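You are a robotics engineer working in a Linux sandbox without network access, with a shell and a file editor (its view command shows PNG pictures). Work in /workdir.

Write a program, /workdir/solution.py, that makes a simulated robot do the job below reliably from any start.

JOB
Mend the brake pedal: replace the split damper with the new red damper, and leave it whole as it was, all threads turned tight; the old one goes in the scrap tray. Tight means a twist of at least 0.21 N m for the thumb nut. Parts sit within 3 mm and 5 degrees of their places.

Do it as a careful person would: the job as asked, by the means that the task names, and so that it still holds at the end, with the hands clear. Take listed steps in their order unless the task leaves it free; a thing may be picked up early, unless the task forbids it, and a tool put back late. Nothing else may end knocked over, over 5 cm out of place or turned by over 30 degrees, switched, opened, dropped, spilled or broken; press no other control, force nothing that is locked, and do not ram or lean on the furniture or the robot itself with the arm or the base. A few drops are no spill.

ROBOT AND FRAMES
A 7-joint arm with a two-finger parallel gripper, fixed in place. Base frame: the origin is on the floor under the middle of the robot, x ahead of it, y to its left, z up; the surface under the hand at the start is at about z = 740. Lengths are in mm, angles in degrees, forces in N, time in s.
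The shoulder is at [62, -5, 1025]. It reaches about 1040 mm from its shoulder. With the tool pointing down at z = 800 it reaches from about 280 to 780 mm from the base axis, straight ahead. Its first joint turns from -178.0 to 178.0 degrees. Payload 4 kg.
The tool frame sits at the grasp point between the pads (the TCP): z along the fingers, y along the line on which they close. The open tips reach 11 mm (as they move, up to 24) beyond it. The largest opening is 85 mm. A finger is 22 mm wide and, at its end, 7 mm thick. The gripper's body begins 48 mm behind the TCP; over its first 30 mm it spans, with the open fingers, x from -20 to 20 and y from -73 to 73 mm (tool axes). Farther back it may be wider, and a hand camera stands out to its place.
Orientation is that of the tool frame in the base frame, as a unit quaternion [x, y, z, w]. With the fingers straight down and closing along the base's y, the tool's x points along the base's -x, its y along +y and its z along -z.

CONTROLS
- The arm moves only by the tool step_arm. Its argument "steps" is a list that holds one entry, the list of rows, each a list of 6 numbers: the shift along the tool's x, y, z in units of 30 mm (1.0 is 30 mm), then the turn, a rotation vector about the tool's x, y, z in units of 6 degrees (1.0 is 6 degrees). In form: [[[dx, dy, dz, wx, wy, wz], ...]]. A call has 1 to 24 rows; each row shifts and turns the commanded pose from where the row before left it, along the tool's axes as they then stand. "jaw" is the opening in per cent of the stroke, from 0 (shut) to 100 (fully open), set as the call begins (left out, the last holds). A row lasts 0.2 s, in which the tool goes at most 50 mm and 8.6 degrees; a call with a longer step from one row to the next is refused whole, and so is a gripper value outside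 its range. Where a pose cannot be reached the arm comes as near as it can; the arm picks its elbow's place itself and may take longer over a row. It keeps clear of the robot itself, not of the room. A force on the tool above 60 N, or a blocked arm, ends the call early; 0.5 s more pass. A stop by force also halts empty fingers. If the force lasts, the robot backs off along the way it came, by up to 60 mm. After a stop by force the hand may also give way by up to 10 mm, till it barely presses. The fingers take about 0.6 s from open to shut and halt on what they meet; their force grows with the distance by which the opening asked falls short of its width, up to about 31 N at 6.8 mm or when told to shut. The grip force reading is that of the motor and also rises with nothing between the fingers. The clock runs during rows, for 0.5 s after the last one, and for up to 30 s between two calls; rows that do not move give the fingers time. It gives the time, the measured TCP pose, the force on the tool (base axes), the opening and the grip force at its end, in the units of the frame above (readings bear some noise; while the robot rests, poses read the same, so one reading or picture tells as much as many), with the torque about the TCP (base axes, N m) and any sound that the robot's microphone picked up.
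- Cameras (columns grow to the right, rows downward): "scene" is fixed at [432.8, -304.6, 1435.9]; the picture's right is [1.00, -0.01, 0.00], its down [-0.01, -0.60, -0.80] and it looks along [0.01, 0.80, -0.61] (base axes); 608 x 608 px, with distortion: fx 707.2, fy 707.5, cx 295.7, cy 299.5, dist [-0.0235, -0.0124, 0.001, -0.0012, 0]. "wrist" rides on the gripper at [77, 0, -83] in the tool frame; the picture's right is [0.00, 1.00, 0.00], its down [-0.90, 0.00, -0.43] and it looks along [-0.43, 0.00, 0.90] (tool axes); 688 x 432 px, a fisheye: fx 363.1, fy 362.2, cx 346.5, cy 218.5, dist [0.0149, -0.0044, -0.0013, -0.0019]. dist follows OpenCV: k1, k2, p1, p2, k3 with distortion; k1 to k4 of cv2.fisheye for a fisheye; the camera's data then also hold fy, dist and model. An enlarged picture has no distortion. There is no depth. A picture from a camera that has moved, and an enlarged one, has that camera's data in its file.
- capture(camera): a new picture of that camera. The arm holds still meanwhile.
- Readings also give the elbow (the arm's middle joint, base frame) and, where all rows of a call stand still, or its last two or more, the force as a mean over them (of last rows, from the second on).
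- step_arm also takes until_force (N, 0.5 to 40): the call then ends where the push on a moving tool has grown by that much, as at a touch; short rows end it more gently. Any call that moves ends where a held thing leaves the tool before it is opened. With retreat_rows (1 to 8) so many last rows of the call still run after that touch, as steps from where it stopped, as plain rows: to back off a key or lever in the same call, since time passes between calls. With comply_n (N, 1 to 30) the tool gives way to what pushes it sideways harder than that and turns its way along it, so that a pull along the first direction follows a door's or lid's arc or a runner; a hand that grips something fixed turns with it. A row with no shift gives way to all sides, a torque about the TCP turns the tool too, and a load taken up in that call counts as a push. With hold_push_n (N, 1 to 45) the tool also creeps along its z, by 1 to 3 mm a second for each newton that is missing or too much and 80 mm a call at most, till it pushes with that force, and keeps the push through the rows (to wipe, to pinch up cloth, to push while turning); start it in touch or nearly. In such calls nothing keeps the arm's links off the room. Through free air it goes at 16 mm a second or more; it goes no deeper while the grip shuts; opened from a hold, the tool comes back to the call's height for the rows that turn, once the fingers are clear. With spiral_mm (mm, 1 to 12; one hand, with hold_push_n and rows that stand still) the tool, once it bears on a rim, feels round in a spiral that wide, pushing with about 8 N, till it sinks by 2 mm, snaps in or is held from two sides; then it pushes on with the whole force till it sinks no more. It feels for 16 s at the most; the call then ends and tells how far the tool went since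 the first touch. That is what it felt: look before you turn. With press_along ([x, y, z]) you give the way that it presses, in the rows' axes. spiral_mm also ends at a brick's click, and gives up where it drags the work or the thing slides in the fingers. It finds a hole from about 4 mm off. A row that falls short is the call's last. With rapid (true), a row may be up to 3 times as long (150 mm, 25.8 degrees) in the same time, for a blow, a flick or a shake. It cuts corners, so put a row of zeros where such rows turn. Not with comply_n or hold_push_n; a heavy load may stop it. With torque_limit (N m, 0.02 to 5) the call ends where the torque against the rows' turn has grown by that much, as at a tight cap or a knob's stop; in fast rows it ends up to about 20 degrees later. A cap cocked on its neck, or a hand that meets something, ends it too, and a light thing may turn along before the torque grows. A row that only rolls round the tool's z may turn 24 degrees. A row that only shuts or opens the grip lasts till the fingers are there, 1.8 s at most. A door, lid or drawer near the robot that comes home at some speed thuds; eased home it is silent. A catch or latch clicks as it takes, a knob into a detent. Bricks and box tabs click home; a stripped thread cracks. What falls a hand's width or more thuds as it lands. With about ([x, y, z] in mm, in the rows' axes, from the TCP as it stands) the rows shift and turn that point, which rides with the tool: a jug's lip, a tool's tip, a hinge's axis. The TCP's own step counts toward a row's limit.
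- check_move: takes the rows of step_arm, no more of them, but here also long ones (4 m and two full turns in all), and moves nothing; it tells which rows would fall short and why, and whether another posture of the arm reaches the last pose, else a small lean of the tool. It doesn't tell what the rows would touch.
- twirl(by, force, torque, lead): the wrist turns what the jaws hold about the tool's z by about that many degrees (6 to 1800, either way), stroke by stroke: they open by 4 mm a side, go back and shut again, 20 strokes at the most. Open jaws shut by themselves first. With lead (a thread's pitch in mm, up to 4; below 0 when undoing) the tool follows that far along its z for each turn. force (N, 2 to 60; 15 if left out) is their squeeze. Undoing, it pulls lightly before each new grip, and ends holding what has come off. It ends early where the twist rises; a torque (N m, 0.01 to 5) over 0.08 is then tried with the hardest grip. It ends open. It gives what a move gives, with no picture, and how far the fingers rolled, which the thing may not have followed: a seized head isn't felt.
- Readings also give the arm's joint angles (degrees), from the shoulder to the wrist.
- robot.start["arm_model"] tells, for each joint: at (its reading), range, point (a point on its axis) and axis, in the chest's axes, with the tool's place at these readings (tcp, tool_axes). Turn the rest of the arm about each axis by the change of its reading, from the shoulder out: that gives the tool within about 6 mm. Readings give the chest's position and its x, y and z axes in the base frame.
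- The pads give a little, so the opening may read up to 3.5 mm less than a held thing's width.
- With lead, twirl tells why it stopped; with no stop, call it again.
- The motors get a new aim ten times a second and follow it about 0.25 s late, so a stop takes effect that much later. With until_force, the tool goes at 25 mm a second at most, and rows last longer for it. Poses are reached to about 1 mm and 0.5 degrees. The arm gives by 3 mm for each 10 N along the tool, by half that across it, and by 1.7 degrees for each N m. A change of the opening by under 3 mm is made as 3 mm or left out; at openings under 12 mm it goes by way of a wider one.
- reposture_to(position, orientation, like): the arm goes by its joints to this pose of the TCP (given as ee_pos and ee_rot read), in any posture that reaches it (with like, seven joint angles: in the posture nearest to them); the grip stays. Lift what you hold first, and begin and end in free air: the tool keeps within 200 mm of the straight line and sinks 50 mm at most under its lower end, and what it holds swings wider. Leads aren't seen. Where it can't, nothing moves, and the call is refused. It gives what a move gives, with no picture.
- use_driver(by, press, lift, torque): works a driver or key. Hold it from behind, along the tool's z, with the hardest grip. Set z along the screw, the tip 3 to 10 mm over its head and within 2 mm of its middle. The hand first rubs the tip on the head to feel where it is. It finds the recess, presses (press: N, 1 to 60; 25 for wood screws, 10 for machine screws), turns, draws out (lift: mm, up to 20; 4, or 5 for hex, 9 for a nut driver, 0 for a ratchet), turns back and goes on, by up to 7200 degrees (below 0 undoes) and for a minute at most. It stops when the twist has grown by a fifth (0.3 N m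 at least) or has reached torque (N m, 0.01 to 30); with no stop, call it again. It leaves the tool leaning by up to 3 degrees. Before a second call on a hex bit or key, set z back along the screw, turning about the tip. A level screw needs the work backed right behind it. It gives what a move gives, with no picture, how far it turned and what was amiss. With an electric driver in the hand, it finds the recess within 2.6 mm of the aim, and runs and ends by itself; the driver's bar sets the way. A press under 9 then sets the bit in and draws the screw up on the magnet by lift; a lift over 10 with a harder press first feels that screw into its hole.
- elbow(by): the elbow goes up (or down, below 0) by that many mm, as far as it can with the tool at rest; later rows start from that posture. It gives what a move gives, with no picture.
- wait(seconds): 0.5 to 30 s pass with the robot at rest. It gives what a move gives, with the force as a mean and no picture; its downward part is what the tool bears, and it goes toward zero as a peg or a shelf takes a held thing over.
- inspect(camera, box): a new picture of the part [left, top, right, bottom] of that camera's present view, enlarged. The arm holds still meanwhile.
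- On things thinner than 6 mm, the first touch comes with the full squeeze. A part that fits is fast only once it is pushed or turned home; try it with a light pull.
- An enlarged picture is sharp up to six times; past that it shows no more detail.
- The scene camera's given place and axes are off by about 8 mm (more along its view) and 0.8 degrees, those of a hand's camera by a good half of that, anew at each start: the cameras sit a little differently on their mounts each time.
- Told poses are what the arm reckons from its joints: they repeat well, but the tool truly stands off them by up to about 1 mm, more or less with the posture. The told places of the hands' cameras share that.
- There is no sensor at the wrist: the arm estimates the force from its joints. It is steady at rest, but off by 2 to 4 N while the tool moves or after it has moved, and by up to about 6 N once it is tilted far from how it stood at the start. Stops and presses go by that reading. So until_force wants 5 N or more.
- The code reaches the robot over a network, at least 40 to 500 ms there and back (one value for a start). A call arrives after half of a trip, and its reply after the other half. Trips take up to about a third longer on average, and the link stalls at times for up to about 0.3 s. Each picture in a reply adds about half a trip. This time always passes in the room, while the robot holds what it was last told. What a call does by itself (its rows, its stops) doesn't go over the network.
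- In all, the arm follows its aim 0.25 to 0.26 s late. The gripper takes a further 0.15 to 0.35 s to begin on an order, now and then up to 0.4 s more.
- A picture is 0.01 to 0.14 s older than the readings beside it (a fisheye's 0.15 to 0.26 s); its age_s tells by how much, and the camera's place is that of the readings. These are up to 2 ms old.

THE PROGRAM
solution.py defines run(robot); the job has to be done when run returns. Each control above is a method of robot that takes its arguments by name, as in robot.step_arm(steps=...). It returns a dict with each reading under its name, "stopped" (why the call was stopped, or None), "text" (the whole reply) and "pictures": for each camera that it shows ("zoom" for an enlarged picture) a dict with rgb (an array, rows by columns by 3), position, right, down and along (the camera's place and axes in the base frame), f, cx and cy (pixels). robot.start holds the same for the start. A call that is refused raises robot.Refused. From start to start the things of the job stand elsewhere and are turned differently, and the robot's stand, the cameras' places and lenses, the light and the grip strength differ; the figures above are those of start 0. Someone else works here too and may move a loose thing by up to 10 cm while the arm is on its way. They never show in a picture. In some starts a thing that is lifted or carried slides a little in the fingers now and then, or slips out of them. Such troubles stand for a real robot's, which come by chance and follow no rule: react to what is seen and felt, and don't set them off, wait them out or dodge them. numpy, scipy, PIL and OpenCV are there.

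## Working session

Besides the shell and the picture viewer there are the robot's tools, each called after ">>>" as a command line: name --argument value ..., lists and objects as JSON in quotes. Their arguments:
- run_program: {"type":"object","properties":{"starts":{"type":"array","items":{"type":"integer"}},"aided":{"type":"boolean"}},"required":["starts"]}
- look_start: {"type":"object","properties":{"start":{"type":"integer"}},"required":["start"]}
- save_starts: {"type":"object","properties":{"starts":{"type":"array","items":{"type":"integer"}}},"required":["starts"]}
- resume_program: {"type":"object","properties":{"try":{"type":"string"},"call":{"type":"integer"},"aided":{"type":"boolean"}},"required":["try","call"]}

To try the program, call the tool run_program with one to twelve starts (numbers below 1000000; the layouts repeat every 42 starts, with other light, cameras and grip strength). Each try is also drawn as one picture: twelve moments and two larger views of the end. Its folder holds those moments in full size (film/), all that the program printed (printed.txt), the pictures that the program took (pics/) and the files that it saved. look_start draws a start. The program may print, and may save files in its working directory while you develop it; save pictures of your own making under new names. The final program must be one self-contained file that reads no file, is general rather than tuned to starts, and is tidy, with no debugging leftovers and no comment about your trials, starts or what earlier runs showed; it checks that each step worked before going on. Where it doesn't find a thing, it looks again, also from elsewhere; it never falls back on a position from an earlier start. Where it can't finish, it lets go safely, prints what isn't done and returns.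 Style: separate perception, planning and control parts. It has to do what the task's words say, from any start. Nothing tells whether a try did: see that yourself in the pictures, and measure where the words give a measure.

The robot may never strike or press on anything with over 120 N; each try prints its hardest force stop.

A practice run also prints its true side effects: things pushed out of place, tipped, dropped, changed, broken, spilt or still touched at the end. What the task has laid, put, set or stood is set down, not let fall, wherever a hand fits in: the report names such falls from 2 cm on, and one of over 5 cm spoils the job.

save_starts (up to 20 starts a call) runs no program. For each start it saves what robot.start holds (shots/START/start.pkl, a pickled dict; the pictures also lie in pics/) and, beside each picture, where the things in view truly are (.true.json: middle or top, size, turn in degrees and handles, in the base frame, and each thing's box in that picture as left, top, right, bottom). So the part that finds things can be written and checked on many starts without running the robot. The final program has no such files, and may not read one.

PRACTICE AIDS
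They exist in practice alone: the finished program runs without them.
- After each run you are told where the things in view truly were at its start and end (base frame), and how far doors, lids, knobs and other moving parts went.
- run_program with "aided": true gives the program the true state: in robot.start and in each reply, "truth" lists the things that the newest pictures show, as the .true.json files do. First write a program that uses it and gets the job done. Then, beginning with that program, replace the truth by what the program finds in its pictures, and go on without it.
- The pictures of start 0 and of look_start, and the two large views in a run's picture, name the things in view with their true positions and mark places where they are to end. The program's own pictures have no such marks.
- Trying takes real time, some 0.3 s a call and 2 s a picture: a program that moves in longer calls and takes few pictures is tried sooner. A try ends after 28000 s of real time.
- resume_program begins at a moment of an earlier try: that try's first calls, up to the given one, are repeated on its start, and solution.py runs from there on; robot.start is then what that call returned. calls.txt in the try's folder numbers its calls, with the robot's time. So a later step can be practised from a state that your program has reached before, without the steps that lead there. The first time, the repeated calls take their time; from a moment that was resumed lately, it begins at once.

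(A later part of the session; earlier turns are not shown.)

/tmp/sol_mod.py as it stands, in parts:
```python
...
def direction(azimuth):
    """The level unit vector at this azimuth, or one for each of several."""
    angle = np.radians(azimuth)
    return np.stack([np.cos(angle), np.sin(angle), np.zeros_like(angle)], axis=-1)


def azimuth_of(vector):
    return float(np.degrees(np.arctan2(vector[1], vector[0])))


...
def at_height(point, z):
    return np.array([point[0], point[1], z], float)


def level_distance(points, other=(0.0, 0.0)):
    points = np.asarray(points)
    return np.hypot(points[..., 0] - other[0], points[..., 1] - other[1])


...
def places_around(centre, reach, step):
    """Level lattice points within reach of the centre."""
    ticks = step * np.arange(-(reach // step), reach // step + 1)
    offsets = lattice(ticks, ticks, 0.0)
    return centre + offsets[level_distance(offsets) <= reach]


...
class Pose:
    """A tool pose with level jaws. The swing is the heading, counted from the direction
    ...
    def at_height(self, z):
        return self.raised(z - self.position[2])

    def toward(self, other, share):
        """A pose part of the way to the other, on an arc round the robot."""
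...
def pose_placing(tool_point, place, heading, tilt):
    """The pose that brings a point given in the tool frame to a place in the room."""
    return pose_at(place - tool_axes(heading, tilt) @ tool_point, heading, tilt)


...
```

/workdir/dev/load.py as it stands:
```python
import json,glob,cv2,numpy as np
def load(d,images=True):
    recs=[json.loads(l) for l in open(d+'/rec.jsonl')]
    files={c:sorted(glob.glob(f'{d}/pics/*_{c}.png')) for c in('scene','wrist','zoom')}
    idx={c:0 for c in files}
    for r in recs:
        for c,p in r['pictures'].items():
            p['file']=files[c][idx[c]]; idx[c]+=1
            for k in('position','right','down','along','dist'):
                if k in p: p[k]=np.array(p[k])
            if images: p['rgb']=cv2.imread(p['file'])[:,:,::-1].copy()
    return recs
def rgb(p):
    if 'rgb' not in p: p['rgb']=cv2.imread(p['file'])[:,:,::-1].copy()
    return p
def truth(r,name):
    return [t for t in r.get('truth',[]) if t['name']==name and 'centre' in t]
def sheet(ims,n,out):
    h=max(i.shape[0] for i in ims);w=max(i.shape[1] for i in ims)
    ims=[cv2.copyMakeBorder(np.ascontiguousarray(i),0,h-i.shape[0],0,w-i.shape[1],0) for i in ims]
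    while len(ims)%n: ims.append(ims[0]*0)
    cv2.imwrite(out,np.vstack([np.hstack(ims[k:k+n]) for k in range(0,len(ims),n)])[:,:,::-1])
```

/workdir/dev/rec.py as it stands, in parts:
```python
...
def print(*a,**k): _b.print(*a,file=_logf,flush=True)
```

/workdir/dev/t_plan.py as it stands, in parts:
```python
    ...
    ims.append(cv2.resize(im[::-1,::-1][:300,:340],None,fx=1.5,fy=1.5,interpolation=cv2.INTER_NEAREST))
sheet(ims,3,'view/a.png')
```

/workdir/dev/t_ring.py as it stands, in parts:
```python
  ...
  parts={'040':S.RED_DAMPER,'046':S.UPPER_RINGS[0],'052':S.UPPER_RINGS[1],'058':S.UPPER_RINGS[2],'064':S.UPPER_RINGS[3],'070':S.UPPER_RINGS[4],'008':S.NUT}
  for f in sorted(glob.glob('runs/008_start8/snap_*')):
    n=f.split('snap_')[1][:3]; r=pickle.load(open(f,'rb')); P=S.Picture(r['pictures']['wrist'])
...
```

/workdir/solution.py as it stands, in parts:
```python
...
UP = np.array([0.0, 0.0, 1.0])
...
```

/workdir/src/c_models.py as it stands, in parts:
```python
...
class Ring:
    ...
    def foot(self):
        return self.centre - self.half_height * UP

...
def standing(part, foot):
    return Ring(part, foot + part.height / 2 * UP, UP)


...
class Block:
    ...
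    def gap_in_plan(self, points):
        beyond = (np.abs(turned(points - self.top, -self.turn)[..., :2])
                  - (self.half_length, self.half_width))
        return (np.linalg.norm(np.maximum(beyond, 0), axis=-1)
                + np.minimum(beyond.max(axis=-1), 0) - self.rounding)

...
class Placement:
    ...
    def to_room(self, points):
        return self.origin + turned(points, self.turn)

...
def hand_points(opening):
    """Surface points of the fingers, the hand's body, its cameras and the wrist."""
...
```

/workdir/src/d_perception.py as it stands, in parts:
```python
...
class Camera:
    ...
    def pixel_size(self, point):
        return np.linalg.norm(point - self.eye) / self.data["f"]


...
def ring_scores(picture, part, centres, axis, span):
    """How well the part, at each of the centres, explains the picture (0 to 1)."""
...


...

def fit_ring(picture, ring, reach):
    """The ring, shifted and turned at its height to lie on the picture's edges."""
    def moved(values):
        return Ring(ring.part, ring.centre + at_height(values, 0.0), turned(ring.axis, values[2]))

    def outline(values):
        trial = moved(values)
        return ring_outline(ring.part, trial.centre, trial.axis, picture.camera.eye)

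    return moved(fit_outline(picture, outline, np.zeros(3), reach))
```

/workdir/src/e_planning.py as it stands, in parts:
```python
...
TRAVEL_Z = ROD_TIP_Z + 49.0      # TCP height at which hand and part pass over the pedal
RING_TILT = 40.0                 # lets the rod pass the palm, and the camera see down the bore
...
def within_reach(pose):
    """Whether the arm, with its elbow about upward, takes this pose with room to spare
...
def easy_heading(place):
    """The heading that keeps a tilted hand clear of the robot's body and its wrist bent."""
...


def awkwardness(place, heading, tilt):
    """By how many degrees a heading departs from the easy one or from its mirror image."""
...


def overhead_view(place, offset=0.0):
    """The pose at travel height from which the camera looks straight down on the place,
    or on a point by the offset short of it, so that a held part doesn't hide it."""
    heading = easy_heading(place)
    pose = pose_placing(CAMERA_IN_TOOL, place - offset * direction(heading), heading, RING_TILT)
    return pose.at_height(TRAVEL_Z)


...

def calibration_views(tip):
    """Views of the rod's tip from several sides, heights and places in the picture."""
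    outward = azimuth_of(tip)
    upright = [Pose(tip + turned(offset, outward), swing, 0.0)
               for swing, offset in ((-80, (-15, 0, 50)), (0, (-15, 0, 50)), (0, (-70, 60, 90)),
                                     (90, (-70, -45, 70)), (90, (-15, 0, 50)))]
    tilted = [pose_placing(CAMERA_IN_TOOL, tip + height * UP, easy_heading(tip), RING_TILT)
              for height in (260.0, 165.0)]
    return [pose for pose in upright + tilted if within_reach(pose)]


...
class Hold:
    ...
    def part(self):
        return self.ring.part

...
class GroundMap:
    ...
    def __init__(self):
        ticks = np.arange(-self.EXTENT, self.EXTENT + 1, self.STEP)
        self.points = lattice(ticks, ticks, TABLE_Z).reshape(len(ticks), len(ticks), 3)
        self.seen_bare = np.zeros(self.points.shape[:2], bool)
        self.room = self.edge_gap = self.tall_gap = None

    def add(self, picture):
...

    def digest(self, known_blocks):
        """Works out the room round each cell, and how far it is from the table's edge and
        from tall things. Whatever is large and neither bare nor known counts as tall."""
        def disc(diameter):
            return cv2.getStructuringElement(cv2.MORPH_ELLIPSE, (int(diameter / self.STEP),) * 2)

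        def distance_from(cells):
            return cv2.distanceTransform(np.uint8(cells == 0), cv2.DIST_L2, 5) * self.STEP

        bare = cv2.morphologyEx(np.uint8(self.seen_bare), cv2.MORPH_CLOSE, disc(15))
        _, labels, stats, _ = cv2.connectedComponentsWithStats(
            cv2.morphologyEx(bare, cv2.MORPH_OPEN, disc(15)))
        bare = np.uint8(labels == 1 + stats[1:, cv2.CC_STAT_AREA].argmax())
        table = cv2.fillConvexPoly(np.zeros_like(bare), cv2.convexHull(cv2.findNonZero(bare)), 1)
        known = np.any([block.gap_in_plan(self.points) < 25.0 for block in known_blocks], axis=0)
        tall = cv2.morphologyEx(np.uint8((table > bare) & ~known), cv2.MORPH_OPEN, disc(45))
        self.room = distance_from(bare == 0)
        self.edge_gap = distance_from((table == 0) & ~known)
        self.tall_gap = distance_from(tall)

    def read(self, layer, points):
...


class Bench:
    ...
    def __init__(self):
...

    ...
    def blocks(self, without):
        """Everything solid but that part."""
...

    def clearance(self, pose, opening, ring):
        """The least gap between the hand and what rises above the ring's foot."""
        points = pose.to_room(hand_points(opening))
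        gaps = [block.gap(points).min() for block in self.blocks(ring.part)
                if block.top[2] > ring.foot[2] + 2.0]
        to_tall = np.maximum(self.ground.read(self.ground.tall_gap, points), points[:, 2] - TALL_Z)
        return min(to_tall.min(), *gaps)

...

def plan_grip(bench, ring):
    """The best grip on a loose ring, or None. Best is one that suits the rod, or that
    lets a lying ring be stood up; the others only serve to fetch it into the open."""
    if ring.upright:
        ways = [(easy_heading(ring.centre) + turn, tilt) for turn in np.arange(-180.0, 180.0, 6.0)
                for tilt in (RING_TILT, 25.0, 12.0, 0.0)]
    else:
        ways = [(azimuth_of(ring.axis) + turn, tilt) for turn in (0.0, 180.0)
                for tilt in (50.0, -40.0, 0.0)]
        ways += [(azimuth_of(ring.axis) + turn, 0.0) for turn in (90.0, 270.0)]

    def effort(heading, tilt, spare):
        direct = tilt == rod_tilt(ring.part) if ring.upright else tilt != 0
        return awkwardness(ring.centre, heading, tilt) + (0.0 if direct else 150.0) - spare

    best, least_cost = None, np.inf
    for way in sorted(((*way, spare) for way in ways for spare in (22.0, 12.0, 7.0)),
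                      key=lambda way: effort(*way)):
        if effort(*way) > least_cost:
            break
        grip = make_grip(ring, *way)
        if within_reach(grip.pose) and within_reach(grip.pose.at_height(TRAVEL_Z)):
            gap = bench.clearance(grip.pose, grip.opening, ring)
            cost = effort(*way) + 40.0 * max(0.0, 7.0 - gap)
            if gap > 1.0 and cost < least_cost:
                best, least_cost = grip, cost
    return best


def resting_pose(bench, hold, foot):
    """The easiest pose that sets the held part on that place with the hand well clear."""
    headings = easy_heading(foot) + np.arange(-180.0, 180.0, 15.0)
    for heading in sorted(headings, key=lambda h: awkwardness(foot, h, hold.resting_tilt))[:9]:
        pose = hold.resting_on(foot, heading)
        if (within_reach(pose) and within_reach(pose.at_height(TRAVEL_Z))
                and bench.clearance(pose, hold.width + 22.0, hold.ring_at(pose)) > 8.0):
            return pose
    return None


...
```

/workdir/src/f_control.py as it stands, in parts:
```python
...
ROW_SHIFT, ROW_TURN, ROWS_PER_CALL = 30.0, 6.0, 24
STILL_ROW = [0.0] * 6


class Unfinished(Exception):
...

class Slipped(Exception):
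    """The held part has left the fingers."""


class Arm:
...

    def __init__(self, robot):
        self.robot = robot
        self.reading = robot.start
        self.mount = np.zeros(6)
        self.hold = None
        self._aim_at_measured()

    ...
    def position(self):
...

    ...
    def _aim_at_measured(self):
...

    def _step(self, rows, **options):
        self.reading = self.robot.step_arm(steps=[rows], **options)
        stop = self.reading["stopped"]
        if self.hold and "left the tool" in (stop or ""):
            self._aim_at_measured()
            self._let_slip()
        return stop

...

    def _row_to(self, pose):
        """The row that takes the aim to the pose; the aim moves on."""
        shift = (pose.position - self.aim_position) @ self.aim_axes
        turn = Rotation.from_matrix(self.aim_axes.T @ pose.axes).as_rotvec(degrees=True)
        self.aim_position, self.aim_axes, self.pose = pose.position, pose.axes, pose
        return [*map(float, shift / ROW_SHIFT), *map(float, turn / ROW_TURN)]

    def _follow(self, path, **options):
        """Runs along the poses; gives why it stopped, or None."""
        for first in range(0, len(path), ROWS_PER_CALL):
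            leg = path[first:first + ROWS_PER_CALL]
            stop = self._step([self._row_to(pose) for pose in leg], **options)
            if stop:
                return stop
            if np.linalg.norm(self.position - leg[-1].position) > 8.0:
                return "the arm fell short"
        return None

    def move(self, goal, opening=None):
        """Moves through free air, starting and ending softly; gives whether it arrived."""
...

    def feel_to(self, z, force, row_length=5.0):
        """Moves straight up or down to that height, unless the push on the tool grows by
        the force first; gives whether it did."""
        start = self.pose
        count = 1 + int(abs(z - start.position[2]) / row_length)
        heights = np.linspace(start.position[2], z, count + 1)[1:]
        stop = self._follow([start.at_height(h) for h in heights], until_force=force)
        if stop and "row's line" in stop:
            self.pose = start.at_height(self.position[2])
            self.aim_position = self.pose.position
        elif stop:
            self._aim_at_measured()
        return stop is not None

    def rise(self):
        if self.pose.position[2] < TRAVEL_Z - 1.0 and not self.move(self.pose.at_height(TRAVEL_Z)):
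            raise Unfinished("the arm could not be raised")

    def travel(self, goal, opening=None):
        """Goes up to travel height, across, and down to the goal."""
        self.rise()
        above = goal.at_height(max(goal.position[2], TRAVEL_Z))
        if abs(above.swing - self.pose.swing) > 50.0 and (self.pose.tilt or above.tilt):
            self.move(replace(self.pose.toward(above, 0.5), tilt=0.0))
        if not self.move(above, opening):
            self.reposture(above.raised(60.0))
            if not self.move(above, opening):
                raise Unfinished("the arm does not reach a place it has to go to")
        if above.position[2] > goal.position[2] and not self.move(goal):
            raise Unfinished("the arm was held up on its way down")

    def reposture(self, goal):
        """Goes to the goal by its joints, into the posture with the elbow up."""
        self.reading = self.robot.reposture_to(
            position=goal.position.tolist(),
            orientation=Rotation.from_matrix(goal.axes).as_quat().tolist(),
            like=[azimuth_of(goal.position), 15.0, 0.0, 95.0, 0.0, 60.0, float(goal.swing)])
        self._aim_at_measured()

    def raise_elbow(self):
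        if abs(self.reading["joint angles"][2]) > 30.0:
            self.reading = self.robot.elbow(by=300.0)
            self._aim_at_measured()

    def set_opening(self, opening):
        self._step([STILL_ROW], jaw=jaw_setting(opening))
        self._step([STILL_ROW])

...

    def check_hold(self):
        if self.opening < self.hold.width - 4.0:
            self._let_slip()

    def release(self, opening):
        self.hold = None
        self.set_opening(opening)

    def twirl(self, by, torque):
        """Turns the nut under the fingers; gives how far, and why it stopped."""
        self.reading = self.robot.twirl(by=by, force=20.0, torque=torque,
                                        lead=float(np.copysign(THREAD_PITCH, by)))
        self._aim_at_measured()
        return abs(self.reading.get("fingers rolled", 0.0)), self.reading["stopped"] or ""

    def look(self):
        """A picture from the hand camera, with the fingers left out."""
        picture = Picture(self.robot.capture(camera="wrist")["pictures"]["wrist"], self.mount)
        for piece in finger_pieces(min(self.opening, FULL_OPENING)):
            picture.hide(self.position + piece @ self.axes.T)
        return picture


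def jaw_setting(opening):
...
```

```bash
cd /workdir && cat proto.py; cat protolib.py | head -120
```

```text
import numpy as np, pickle
from scipy.spatial.transform import Rotation as Rot
def pose(r): return np.array(r['ee_pos'],float), Rot.from_quat(r['ee_rot']).as_matrix()
def tool_frame(az, tilt):
    """fingers point down, leaning by tilt toward azimuth az; camera (tool x) on the +az / upper side"""
    a=np.radians(az); t=np.radians(tilt)
    h=np.array([np.cos(a),np.sin(a),0]); up=np.array([0,0,1.])
    z=h*np.sin(t)-up*np.cos(t); x=h*np.cos(t)+up*np.sin(t)
    return np.column_stack([x,np.cross(z,x),z])
def rows_to(p0,R0,p1,R1,step=30,turn=8):
    rv=Rot.from_matrix(R0.T@R1).as_rotvec()
    n=int(max(1,np.ceil(np.linalg.norm(p1-p0)/step),np.ceil(np.degrees(np.linalg.norm(rv))/turn)))
    rows=[];R=R0
    for i in range(n):
        d=R.T@(p1-p0)/n
        rows.append(list(d/30)+list(np.degrees(rv)/n/6))
        R=R@Rot.from_rotvec(rv/n).as_matrix()
    return [[float(v) for v in r] for r in rows]
class Arm:
    def __init__(s,robot): s.r=robot; s.last=robot.start
    def go(s,p,R=None,step=30,turn=8,**kw):
        p0,R0=pose(s.last)
        if R is None: R=R0
        rows=rows_to(p0,R0,np.array(p,float),R,step,turn)
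        for k in range(0,len(rows),24):
            s.last=s.r.step_arm(steps=[rows[k:k+24]],**kw)
            if s.last['stopped']: break
        p1,R1=pose(s.last)
        print('go',np.round(p,1),'err',np.round(p1-p,1),round(np.degrees(Rot.from_matrix(R.T@R1).magnitude()),2),'t',s.last['t'],'F',s.last['ft_force'],'w',s.last['gripper_width'],s.last['grasp_force'],'q',s.last['joint angles'],s.last['stopped'])
        return s.last
    def jaw(s,j):
        s.last=s.r.step_arm(steps=[[[0]*6]],jaw=j)
        print('jaw',j,'w',s.last['gripper_width'],s.last['grasp_force'],'t',s.last['t'],s.last['ft_force'])
        return s.last
def project(c,P):
    P=np.atleast_2d(P)-np.array(c['position']); X=P@np.array([c['right'],c['down'],c['along']]).T
    x=X[:,0]/X[:,2];y=X[:,1]/X[:,2]
    m=c.get('model'); k=c.get('dist')
    if m=='fisheye':
        r=np.hypot(X[:,0],X[:,1])+1e-12; th=np.arctan2(r,X[:,2]); t2=th*th
        d=th*(1+t2*(k[0]+t2*(k[1]+t2*(k[2]+t2*k[3])))); x=X[:,0]/r*d;y=X[:,1]/r*d
    elif k is not None:
        r2=x*x+y*y; g=1+r2*(k[0]+r2*(k[1]+r2*k[4])); x,y=x*g+2*k[2]*x*y+k[3]*(r2+2*x*x),y*g+k[2]*(r2+2*y*y)+2*k[3]*x*y
    return np.column_stack([c['cx']+c['f']*x,c['cy']+c.get('fy',c['f'])*y])
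def zoom(robot,cam,c,P,half):
    u,v=project(c,P)[0]
    h,w=c['rgb'].shape[:2]
    box=[int(max(0,u-half)),int(max(0,v-half)),int(min(w,u+half)),int(min(h,v+half))]
    r=robot.inspect(camera=cam,box=box); return r
def thing(r,name):
    return [t for t in r['truth'] if t['name']==name and 'centre' in t]
import json
def tip(w): return 24.3-57.15*(1-np.cos(np.arcsin((w/2-5)/57.15)))
class A2:
    def __init__(s,robot):
        s.r=robot; s.last=robot.start; s.p,s.R=pose(s.last)
    def sync(s,r):
        s.last=r; s.p,s.R=pose(r)
    def go(s,p,R=None,step=30,turn=8,lab='',**kw):
        if R is None: R=s.R
        p=np.array(p,float)
        rows=rows_to(s.p,s.R,p,R,step,turn)
        for k in range(0,len(rows),24):
            s.last=s.r.step_arm(steps=[rows[k:k+24]],**kw)
            if s.last['stopped']: break
        p1,R1=pose(s.last); s.p,s.R=p,R
        if s.last['stopped'] or np.linalg.norm(p1-p)>1.6: s.sync(s.last)
        print(lab,np.round(p,1),'err',np.round(p1-p,1),round(np.degrees(Rot.from_matrix(R.T@R1).magnitude()),2),'t',s.last['t'],'F',s.last['ft_force'],'w',s.last['gripper_width'],s.last['grasp_force'],'q',np.round(s.last['joint angles']).astype(int),s.last['stopped'] or '')
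        return s.last
    def jaw(s,j):
        s.last=s.r.step_arm(steps=[[[0]*6]],jaw=j)
        print('jaw',j,'w',s.last['gripper_width'],s.last['grasp_force'],'t',s.last['t'],s.last['ft_force'],np.round(pose(s.last)[0]-s.p,1))
        return s.last
    def snap(s,lab,cam='wrist'):
        r=s.r.capture(camera=cam); s.n=getattr(s,'n',0)+1
        pickle.dump(dict(r,label=lab),open(f'snap_{s.n:03d}_{lab}.pkl','wb'))
        return r
def tr(r,names=None):
    print('   TRUTH',[(t['name'][:6],t['centre'],t['tilt']) for t in r['truth'] if 'centre' in t and (names is None or t['name'] in names)])
PARTS=[('brass collar',23.5,12),('coil spring',27.5,32),('spacer',31,9),('yellow damper',27.5,20),('spacer',31,9),('split damper',27.5,20)]
def tcp_for(foot,R,d,h):
    clear=1.2 if h<15 else (2.5 if h<25 else 8)
    fwd=1.5 if h<15 else 3
    hdir=R[:,0]*[1,1,0]; hdir/=np.linalg.norm(hdir)
    corner=np.array(foot,float)+[0,0,clear]-fwd*hdir
    return corner-R@np.array([-11,0,tip(d)])
def run(robot):
    a=A2(robot)
    sc=robot.start['pictures']['scene']
    rod=np.array(thing(robot.start,'thumb nut')[0]['centre'])[:2]
    red=np.array(thing(robot.start,'red damper')[0]['centre'])
    tray=np.array([t for t in robot.start['truth'] if 'top' in t][0]['top'])
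    rad=np.degrees(np.arctan2(rod[1],rod[0]))
    V=tool_frame(rad+30,0); T=tool_frame(rad+70,40)
    a.go([*rod,1080],tool_frame(rad+100,0),jaw=60)
    spots=[np.array(s,float) for s in [(620,-40),(620,-120),(400,-160),(400,60),(400,140),(620,60)]]
    for az in (100,10,-80):
        a.go([*rod,960],tool_frame(rad+az,0)); a.snap('calib')
    a.go([*rod,960],V); a.snap('calib')
    a.go([*rod,913],V,step=15)
    for i in range(6):
        r=robot.twirl(by=-1080,force=20,torque=0.6,lead=-1.25); a.sync(r); print(r['stopped'],r['t'],r['ee_pos'],r['fingers rolled'])
        if r['stopped']: break
    a.go(a.p+[0,0,15],step=10); a.snap('nutheld')
    a.go([*rod,945],V); a.snap('nutheld')
    s=spots[0]
    a.go([*s,945],V); a.go([*s,790],V); a.snap('nutheld')
    r=a.go([*s,755],V,until_force=6,step=5,lab='set'); nutz=a.p[2]
    a.jaw(60); a.go([*s,800],V); tr(a.snap('nutparked'),['thumb nut'])
    a.go([*s,960],V)
    z=888; parked=[]
    for k,(name,d,h) in enumerate(PARTS):
        z-=h; print('==',name)
        top=tcp_for([*rod,912],T,d,h)
        a.go(top,T); a.snap('overrod')
        a.go(tcp_for([*rod,z],T,d,h),T,until_force=10,step=10,lab='down')
        a.jaw(0); a.snap('gripped')
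        if k in(2,5): zoom(robot,'scene',sc,[*rod,z+20],60)
        a.go(top,T,step=10,until_force=15,lab='lift'); tr(a.snap('lifted'),[name])
        if name=='split damper': s=tray[:2]; zt=744
        else: s=spots[k+1]; zt=740
        a.go(tcp_for([*s,912],T,d,h),T); a.go(tcp_for([*s,zt+12],T,d,h),T); tr(a.snap('carried'),[name])
        a.go(tcp_for([*s,zt-5],T,d,h),T,until_force=6,step=3,lab='set')
        a.jaw(60); a.go(tcp_for([*s,zt+45],T,d,h),T); tr(a.snap('parked'),[name])
        a.go(tcp_for([*s,912],T,d,h),T)
        parked.append((name,d,h,s,z))
    parked[-1]=('red damper',27.5,20,red[:2],786)
    for name,d,h,s,z in parked[::-1]:
        print('==',name)
        a.go(tcp_for([*s,912],T,d,h),T); a.snap('far'); a.go(tcp_for([*s,785],T,d,h),T); r=a.snap('near'); tr(r,[name])
        a.go(tcp_for([*s,740],T,d,h),T,until_force=10,step=10,lab='down')
        a.jaw(0); a.go(tcp_for([*s,912],T,d,h),T); a.snap('picked')
        a.go(tcp_for([*rod,912],T,d,h),T); a.go(tcp_for([*rod,905],T,d,h),T); tr(a.snap('aim'),[name])
        r=a.go(tcp_for([*rod,z-4],T,d,h),T,until_force=8,step=5,lab='thread'); tr(a.snap('seated'),[name])
        a.jaw(60); a.go(tcp_for([*rod,912],T,d,h),T); tr(a.snap('overrod'),[name])
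    s=spots[0]
    a.go([*rod,960],V); a.go([*s,960],V); a.go([*s,800],V); a.snap('nutnear'); a.go([*s,765],V,until_force=10,step=10)
    a.jaw(0); a.go([*s,945],V); a.go([*rod,945],V); a.go([*rod,930],V); tr(a.snap('nutaim'),['thumb nut'])
    r=a.go([*rod,910],V,until_force=6,step=2,lab='nutset'); tr(a.snap('nuton'),['thumb nut'])
    for i in range(6):
        r=robot.twirl(by=1080,force=20,torque=0.3,lead=1.25); a.sync(r); print(r['text']); tr(r,['thumb nut','brake pedal'])
        if r['stopped']: break
    a.go(a.p+[0,0,80]); a.snap('end')
import numpy as np, pickle
from scipy.spatial.transform import Rotation as Rot
def pose(r): return np.array(r['ee_pos'],float), Rot.from_quat(r['ee_rot']).as_matrix()
def tool_frame(az, tilt):
    """fingers point down, leaning by tilt toward azimuth az; camera (tool x) on the +az / upper side"""
    a=np.radians(az); t=np.radians(tilt)
    h=np.array([np.cos(a),np.sin(a),0]); up=np.array([0,0,1.])
    z=h*np.sin(t)-up*np.cos(t); x=h*np.cos(t)+up*np.sin(t)
    return np.column_stack([x,np.cross(z,x),z])
def rows_to(p0,R0,p1,R1,step=30,turn=8):
    rv=Rot.from_matrix(R0.T@R1).as_rotvec()
    n=int(max(1,np.ceil(np.linalg.norm(p1-p0)/step),np.ceil(np.degrees(np.linalg.norm(rv))/turn)))
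    rows=[];R=R0
    for i in range(n):
        d=R.T@(p1-p0)/n
        rows.append(list(d/30)+list(np.degrees(rv)/n/6))
        R=R@Rot.from_rotvec(rv/n).as_matrix()
    return [[float(v) for v in r] for r in rows]
class Arm:
    def __init__(s,robot): s.r=robot; s.last=robot.start
    def go(s,p,R=None,step=30,turn=8,**kw):
        p0,R0=pose(s.last)
        if R is None: R=R0
        rows=rows_to(p0,R0,np.array(p,float),R,step,turn)
        for k in range(0,len(rows),24):
            s.last=s.r.step_arm(steps=[rows[k:k+24]],**kw)
            if s.last['stopped']: break
        p1,R1=pose(s.last)
        print('go',np.round(p,1),'err',np.round(p1-p,1),round(np.degrees(Rot.from_matrix(R.T@R1).magnitude()),2),'t',s.last['t'],'F',s.last['ft_force'],'w',s.last['gripper_width'],s.last['grasp_force'],'q',s.last['joint angles'],s.last['stopped'])
        return s.last
    def jaw(s,j):
        s.last=s.r.step_arm(steps=[[[0]*6]],jaw=j)
        print('jaw',j,'w',s.last['gripper_width'],s.last['grasp_force'],'t',s.last['t'],s.last['ft_force'])
        return s.last
def project(c,P):
    P=np.atleast_2d(P)-np.array(c['position']); X=P@np.array([c['right'],c['down'],c['along']]).T
    x=X[:,0]/X[:,2];y=X[:,1]/X[:,2]
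    m=c.get('model'); k=c.get('dist')
    if m=='fisheye':
        r=np.hypot(X[:,0],X[:,1])+1e-12; th=np.arctan2(r,X[:,2]); t2=th*th
        d=th*(1+t2*(k[0]+t2*(k[1]+t2*(k[2]+t2*k[3])))); x=X[:,0]/r*d;y=X[:,1]/r*d
    elif k is not None:
        r2=x*x+y*y; g=1+r2*(k[0]+r2*(k[1]+r2*k[4])); x,y=x*g+2*k[2]*x*y+k[3]*(r2+2*x*x),y*g+k[2]*(r2+2*y*y)+2*k[3]*x*y
    return np.column_stack([c['cx']+c['f']*x,c['cy']+c.get('fy',c['f'])*y])
def zoom(robot,cam,c,P,half):
    u,v=project(c,P)[0]
    h,w=c['rgb'].shape[:2]
    box=[int(max(0,u-half)),int(max(0,v-half)),int(min(w,u+half)),int(min(h,v+half))]
    r=robot.inspect(camera=cam,box=box); return r
def thing(r,name):
    return [t for t in r['truth'] if t['name']==name and 'centre' in t]
import json
def tip(w): return 24.3-57.15*(1-np.cos(np.arcsin((w/2-5)/57.15)))
class A2:
    def __init__(s,robot):
        s.r=robot; s.last=robot.start; s.p,s.R=pose(s.last)
    def sync(s,r):
        s.last=r; s.p,s.R=pose(r)
    def go(s,p,R=None,step=30,turn=8,lab='',**kw):
        if R is None: R=s.R
        p=np.array(p,float)
        rows=rows_to(s.p,s.R,p,R,step,turn)
        for k in range(0,len(rows),24):
            s.last=s.r.step_arm(steps=[rows[k:k+24]],**kw)
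            if s.last['stopped']: break
        p1,R1=pose(s.last); s.p,s.R=p,R
        if s.last['stopped'] or np.linalg.norm(p1-p)>1.6: s.sync(s.last)
        print(lab,np.round(p,1),'err',np.round(p1-p,1),round(np.degrees(Rot.from_matrix(R.T@R1).magnitude()),2),'t',s.last['t'],'F',s.last['ft_force'],'w',s.last['gripper_width'],s.last['grasp_force'],'q',np.round(s.last['joint angles']).astype(int),s.last['stopped'] or '')
        return s.last
    def jaw(s,j):
        s.last=s.r.step_arm(steps=[[[0]*6]],jaw=j)
        print('jaw',j,'w',s.last['gripper_width'],s.last['grasp_force'],'t',s.last['t'],s.last['ft_force'],np.round(pose(s.last)[0]-s.p,1))
        return s.last
    def snap(s,lab,cam='wrist'):
        r=s.r.capture(camera=cam); s.n=getattr(s,'n',0)+1
        pickle.dump(dict(r,label=lab),open(f'snap_{s.n:03d}_{lab}.pkl','wb'))
        return r
def tr(r,names=None):
    print('   TRUTH',[(t['name'][:6],t['centre'],t['tilt']) for t in r['truth'] if 'centre' in t and (names is None or t['name'] in names)])
PARTS=[('brass collar',23.5,12),('coil spring',27.5,32),('spacer',31,9),('yellow damper',27.5,20),('spacer',31,9),('split damper',27.5,20)]
def tcp_for(foot,R,d,h):
    clear=1.2 if h<15 else (2.5 if h<25 else 8)
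    fwd=1.5 if h<15 else 3
    hdir=R[:,0]*[1,1,0]; hdir/=np.linalg.norm(hdir)
    corner=np.array(foot,float)+[0,0,clear]-fwd*hdir
    return corner-R@np.array([-11,0,tip(d)])
```

View /workdir/start0/pics/000_scene.png

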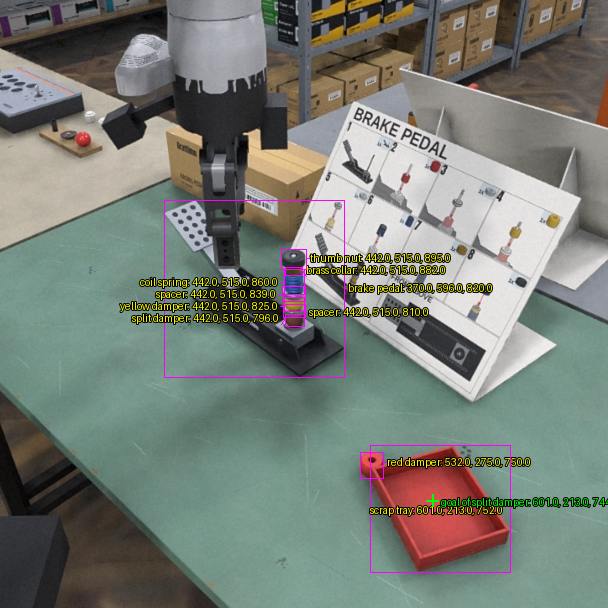

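```bash
cd /workdir && ls runs/008_start8/snap_* | sed 's/.*snap_//' | tr '\n' ' '; cat > /tmp/v.py <<'E'
import sys,glob,pickle; sys.path.insert(0,'dev')
from load import *
ims=[]
for f in sorted(glob.glob('runs/008_start8/snap_*')):
    if any(k in f for k in('aim','nutheld')):
        r=pickle.load(open(f,'rb')); im=r['pictures']['wrist']['rgb'][130:432,226:466].copy(); cv2.putText(im,f[-14:-4],(2,12),0,.4,(255,255,0),1); ims.append(im)
sheet(ims,5,'view/a.png')
E
python /tmp/v.py
```

```text
001_calib.pkl 002_calib.pkl 003_calib.pkl 004_calib.pkl 005_nutheld.pkl 006_nutheld.pkl 007_nutheld.pkl 008_nutparked.pkl 009_overrod.pkl 010_gripped.pkl 011_lifted.pkl 012_carried.pkl 013_parked.pkl 014_overrod.pkl 015_gripped.pkl 016_lifted.pkl 017_carried.pkl 018_parked.pkl 019_overrod.pkl 020_gripped.pkl 021_lifted.pkl 022_carried.pkl 023_parked.pkl 024_overrod.pkl 025_gripped.pkl 026_lifted.pkl 027_carried.pkl 028_parked.pkl 029_overrod.pkl 030_gripped.pkl 031_lifted.pkl 032_carried.pkl 033_parked.pkl 034_overrod.pkl 035_gripped.pkl 036_lifted.pkl 037_carried.pkl 038_parked.pkl 039_far.pkl 040_near.pkl 041_picked.pkl 042_aim.pkl 043_seated.pkl 044_overrod.pkl 045_far.pkl 046_near.pkl 047_picked.pkl 048_aim.pkl 049_seated.pkl 050_overrod.pkl 051_far.pkl 052_near.pkl 053_picked.pkl 054_aim.pkl 055_seated.pkl 056_overrod.pkl 057_far.pkl 058_near.pkl 059_picked.pkl 060_aim.pkl 061_seated.pkl 062_overrod.pkl 063_far.pkl 064_near.pkl 065_picked.pkl 066_aim.pkl 067_seated.pkl 068_overrod.pkl 069_far.pkl 070_near.pkl 071_picked.pkl 072_aim.pkl 073_seated.pkl 074_overrod.pkl 075_nutnear.pkl 076_nutaim.pkl 077_nuton.pkl 078_end.pkl 
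```

View /workdir/view/a.png

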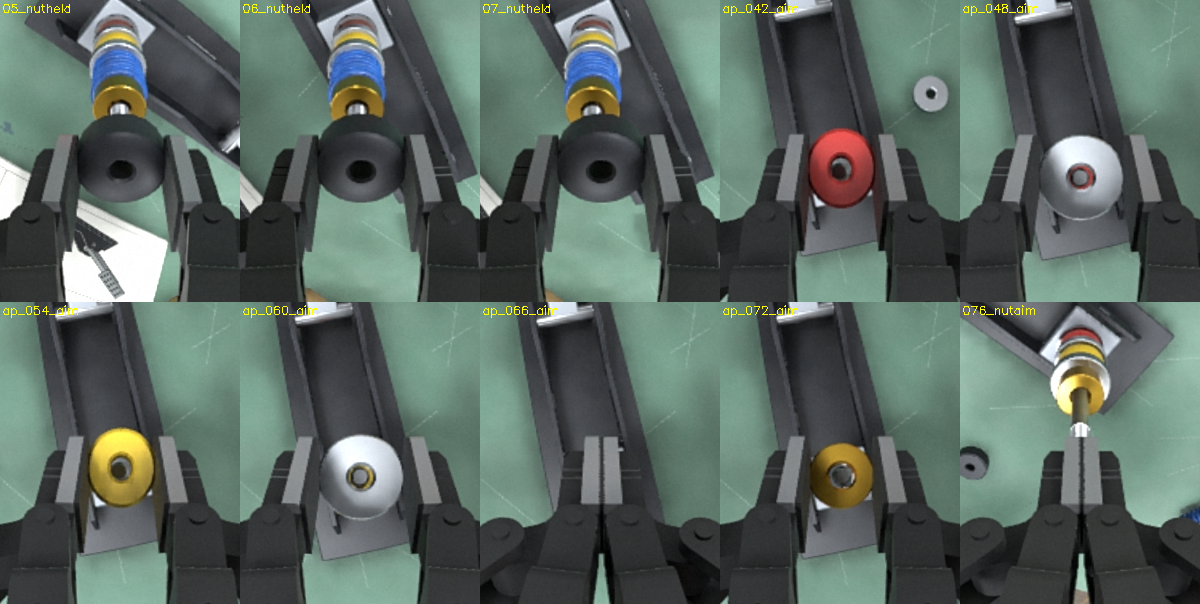

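```bash
cd /workdir && python - <<'E'
import pickle,glob,numpy as np
zs=[]
for i in range(42):
    s=pickle.load(open(f'shots/{i}/start.pkl','rb')); zs.append((round(s['ee_pos'][2]),round(np.hypot(*s['ee_pos'][:2]))))
print(sorted(zs)[:4],sorted(zs)[-3:], min(z[1] for z in zs), max(z[1] for z in zs))
E
python - <<'E'
import re
p='/workdir/src/d_perception.py'; s=open(p).read()
s=s.replace('''def fit_ring(picture, ring, reach):
    """The ring, shifted''','''def refind_ring(picture, ring, reach):
    """The ring, looked for within reach of its place and at its height, with its score."""
    step = max(1.0, 2.0 * picture.camera.pixel_size(ring.centre))
    centres = places_around(ring.centre, reach, step)
    scores = ring_scores(picture, ring.part, centres, ring.axis,
                         step / picture.camera.pixel_size(ring.centre))
    ring = fit_ring(picture, replace(ring, centre=centres[scores.argmax()]), 3.0)
    return ring, ring_scores(picture, ring.part, ring.centre[None], ring.axis, 1.2)[0]


def fit_ring(picture, ring, reach):
    """The ring, shifted''')
open(p,'w').write(s)

p='/workdir/src/e_planning.py'; s=open(p).read()
a=s.index('def overhead_view'); b=s.index('def calibration_views')
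s=s[:a]+'''def handy_headings(place, tilt):
    headings = easy_heading(place) + np.arange(-180.0, 180.0, 15.0)
    return sorted(headings, key=lambda heading: awkwardness(place, heading, tilt))[:9]


def survey_view(azimuth, radius=480.0):
    return pose_placing(CAMERA_IN_TOOL, radius * direction(azimuth) + (TABLE_Z + 450.0) * UP,
                        azimuth, 30.0)


def survey_views(facing):
    """Views from high up that together cover the table; the first three cover most."""
    return ([survey_view(facing + turn) for turn in (-35.0, 0.0, 35.0, 70.0)]
            + [survey_view(facing + turn, 600.0) for turn in (35.0, 0.0, -35.0)]
            + [survey_view(facing - 70.0)])


'''+s[b:]
s=s.replace('''        self.room = self.edge_gap = self.tall_gap = None
''','''        self.room = self.edge_gap = np.zeros(self.seen_bare.shape, np.float32)
        self.tall_gap = self.room + self.EXTENT
''')
s=s.replace('''    def digest(self, known_blocks):''','''    def forget(self, centre, reach):
        self.seen_bare[level_distance(self.points, centre) < reach] = False

    def digest(self, known_blocks):''')
a=s.index('    def clearance('); b=s.index('def plan_grip')
s=s[:a]+'''    def put_on_rod(self, part):
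        self.loose.pop(part, None)
        self.stack.append(part)

    def headroom(self, pose):
        """The least gap between the open hand and the tall things."""
        points = pose.to_room(hand_points(FULL_OPENING))
        return np.maximum(self.ground.read(self.ground.tall_gap, points),
                          points[:, 2] - TALL_Z).min()

    def clearance(self, pose, opening, ring):
        """The least gap between the hand and what rises above the ring's foot."""
        points = pose.to_room(hand_points(opening))
        return min(self.headroom(pose), *(block.gap(points).min() for block in self.blocks(ring.part)
                                          if block.top[2] > ring.foot[2] + 2.0))

    def resting_places(self, part, centre, reach, step):
        """Lattice points near the centre on which the part might have come to rest."""
        feet = places_around(at_height(centre, TABLE_Z), reach, step)
        feet = feet[self.ground.read(self.ground.edge_gap, feet) > 0]
        feet[self.pedal.block(*PEDAL_PLATE).gap_in_plan(feet) < 0, 2] = PLATE_Z
        if self.tray:
            feet[self.tray.block(*TRAY_BODY).gap_in_plan(feet) < 0, 2] = TRAY_FLOOR_Z
        for block in self.blocks(part):
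            feet = feet[(block.gap_in_plan(feet) > 4.0) | (block.top[2] < feet[:, 2] + 2.0)]
        return feet


def plan_route(bench, start, goal):
    """The poses that lead from one pose at travel height or above to another: straight
    there if that is clear and within reach, else by way of the robot's side or higher up."""
    def detour(inward, upward, tilt_share):
        return [Pose(pose.position - inward * direction(azimuth_of(pose.position)) + upward * UP,
                     pose.swing, tilt_share * pose.tilt) for pose in (start, goal)] + [goal]

    def faults(route):
        poses = [a.toward(b, share) for a, b in zip([start] + route, route)
                 for share in np.arange(0.1, 1.0, 0.1)]
        return sum(3 * (bench.headroom(pose) < 20.0) + (not within_reach(pose)) for pose in poses)

    if faults([goal]) == 0:
        return [goal]
    detours = [detour(inward, upward, tilt_share) for upward in (0.0, 110.0)
               for inward in (0.0, 80.0, 160.0) for tilt_share in (1.0, 0.0)]
    return min([[goal]] + detours, key=faults)


def overhead_view(bench, place, offset=0.0, z=TRAVEL_Z):
    """A pose from which the camera looks straight down on the place, or on a point by the
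    offset short of it, so that a held part doesn't hide it."""
    for height in (z, TALL_Z + 60.0):
        for heading in handy_headings(place, RING_TILT):
            view = pose_placing(CAMERA_IN_TOOL, place - offset * direction(heading), heading,
                                RING_TILT).at_height(height)
            if within_reach(view) and bench.headroom(view) > 20.0:
                return view
    return survey_view(azimuth_of(place))


'''+s[b:]
s=s.replace('''    headings = easy_heading(foot) + np.arange(-180.0, 180.0, 15.0)
    for heading in sorted(headings, key=lambda h: awkwardness(foot, h, hold.resting_tilt))[:9]:
''','''    for heading in handy_headings(foot, hold.resting_tilt):
''')
s=s.replace('''    """The easiest pose that sets the held part on that place with the hand well clear."""''','''    """The easiest pose, or None, at which the held part rests on that place with the
    hand well clear of everything."""''')
open(p,'w').write(s)

p='/workdir/src/f_control.py'; s=open(p).read()
s=s.replace('''STILL_ROW = [0.0] * 6
''','''STILL_ROW = [0.0] * 6
SLOW, BRISK = 1.5, 5.0           # row lengths for moves that may end in a touch
''')
s=s.replace('''class Slipped(Exception):
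    """The held part has left the fingers."""
''','''class Setback(Exception):
    """A step has gone wrong, and may be tried again."""
''')
s=s.replace('''    def __init__(self, robot):
        self.robot = robot
        self.reading''','''    def __init__(self, robot, bench):
        self.robot, self.bench = robot, bench
        self.reading''')
a=s.index('    def _step('); b=s.index('    def _row_to')
s=s[:a]+'''    def _call(self, control, **arguments):
        try:
            self.reading = control(**arguments)
        except self.robot.Refused as refusal:
            self._aim_at_measured()
            raise Setback(f"a move was refused ({refusal})") from refusal
        return self.reading["stopped"] or ""

    def _step(self, rows, **options):
        stop = self._call(self.robot.step_arm, steps=[rows], **options)
        if self.hold and "left the tool" in stop:
            self._aim_at_measured()
            self.give_up_hold()
        return stop

'''+s[b:]
s=s.replace('''gives why it stopped, or None."""
        for first''','''gives why it stopped short, if it did."""
        for first''').replace('''                return "the arm fell short"
        return None''','''                return "the arm fell short"
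        return ""''')
s=s.replace('''    def feel_to(self, z, force, row_length=5.0):''','''    def feel_to(self, z, force, row_length):''')
s=s.replace('''        if stop and "row's line" in stop:''','''        if "row's line" in stop:''').replace('''        return stop is not None
''','''        return bool(stop)

    def lower_to(self, z):
        """Lowers the hand until what it holds bears on something, which it should at that
        height; gives how far above the height it ends."""
        if self.pose.position[2] > z + 20.0:
            self.feel_to(z + 15.0, 8.0, BRISK)
        for force in (6.0, 9.0):
            self.feel_to(z - 4.0, force, SLOW)
            if self.position[2] < z + 2.0:
                break
        return self.position[2] - z
''')
a=s.index('    def rise('); b=s.index('    def set_opening')
s=s[:a]+'''    def rise(self):
        if self.pose.position[2] < TRAVEL_Z - 1.0 and not self.move(self.pose.at_height(TRAVEL_Z)):
            raise Setback("the arm could not be raised")

    def travel(self, goal, opening=None):
        """Goes up to travel height, across, and down to the goal; goes straight to a goal
        that is right above or below. The opening is taken up on the way."""
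        route = [goal]
        if (level_distance(goal.position, self.pose.position) > 10.0
                or np.hypot(goal.swing - self.pose.swing, goal.tilt - self.pose.tilt) > 8.0):
            self.rise()
            above = goal.at_height(max(goal.position[2], TRAVEL_Z))
            route = plan_route(self.bench, self.pose, above)
            route += [goal] if goal.position[2] < TRAVEL_Z - 0.1 else []
        for pose in route:
            if not self.move(pose, opening):
                self.rise()
                self.reposture(survey_view(azimuth_of(self.position)))
                raise Setback("the arm was held up on its way")

    def reposture(self, goal):
        """Goes to the goal by its joints, into the posture with the elbow up."""
        self._call(self.robot.reposture_to, position=goal.position.tolist(),
                   orientation=Rotation.from_matrix(goal.axes).as_quat().tolist(),
                   like=[azimuth_of(goal.position), 15.0, 0.0, 95.0, 0.0, 60.0, float(goal.swing)])
        self._aim_at_measured()

    def raise_elbow(self):
        if abs(self.reading["joint angles"][2]) > 30.0:
            self._call(self.robot.elbow, by=300.0)
            self._aim_at_measured()

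'''+s[b:]
a=s.index('    def check_hold('); b=s.index('    def look(')
s=s[:a]+'''    def release(self, opening):
        self.hold = None
        self.set_opening(opening)

    def give_up_hold(self):
        """Takes note that the held part has slipped out, and that it fell about here."""
        hold = self.hold
        self.bench.loose[hold.part] = standing(hold.part, at_height(self.position, TABLE_Z))
        self.release(hold.width + 7.0)
        raise Setback(f"the {hold.part.name} slipped out of the fingers")

    def twirl(self, by, torque):
        """Turns the nut under the fingers; gives how far, and why it stopped."""
        stop = self._call(self.robot.twirl, by=by, force=20.0, torque=torque,
                          lead=float(np.copysign(THREAD_PITCH, by)))
        self._aim_at_measured()
        return abs(self.reading["fingers rolled"]), stop

'''+s[b:]
open(p,'w').write(s)
E
grep -o '"fingers rolled[^,]*' -r runs/01[0-2]* 2>/dev/null | head -3; grep -h -m3 -i "rolled" runs/010_start8/printed.txt runs/012_start7/printed.txt | cut -c1-200 | head; grep -h "twirl" runs/010_start8/calls.txt | cut -c1-250 | head -4; head -c 900 runs/008_start8/printed.txt | tail -c 300; grep -n "come off" -B3 runs/008_start8/printed.txt | cut -c1-200
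```

```text
[(1045, 469), (1045, 543), (1046, 441), (1047, 502)] [(1144, 376), (1147, 376), (1152, 376)] 375 546
fingers rolled: 300.0
fingers rolled: 446.0
7 76.0 s twirl
9 145.6 s twirl
11 213.0 s twirl
31 254.6 s twirl
.9  0.1] 0.12 t 15.0 F [0.1, -0.1, -0.1] w 51.3 0.1 q [ 20  30  26  96 -15  58  44] 
None 92.3 [523.1, 18.3, 917.7] -900.0
None 162.0 [523.0, 17.9, 920.6] -720.0
it has come off its thread and is still held 230.9 [523.7, 17.8, 927.5] -720.0
 [523.7  17.8 942.5] err [-0.1  0.2  0.9] 0.0 t 231.9 F [1.6- [523.  18. 913.] err [-0.5 -0.9  0.1] 0.12 t 15.0 F [0.1, -0.1, -0.1] w 51.3 0.1 q [ 20  30  26  96 -15  58  44] 
7-None 92.3 [523.1, 18.3, 917.7] -900.0
8-None 162.0 [523.0, 17.9, 920.6] -720.0
9:it has come off its thread and is still held 230.9 [523.7, 17.8, 927.5] -720.0
```

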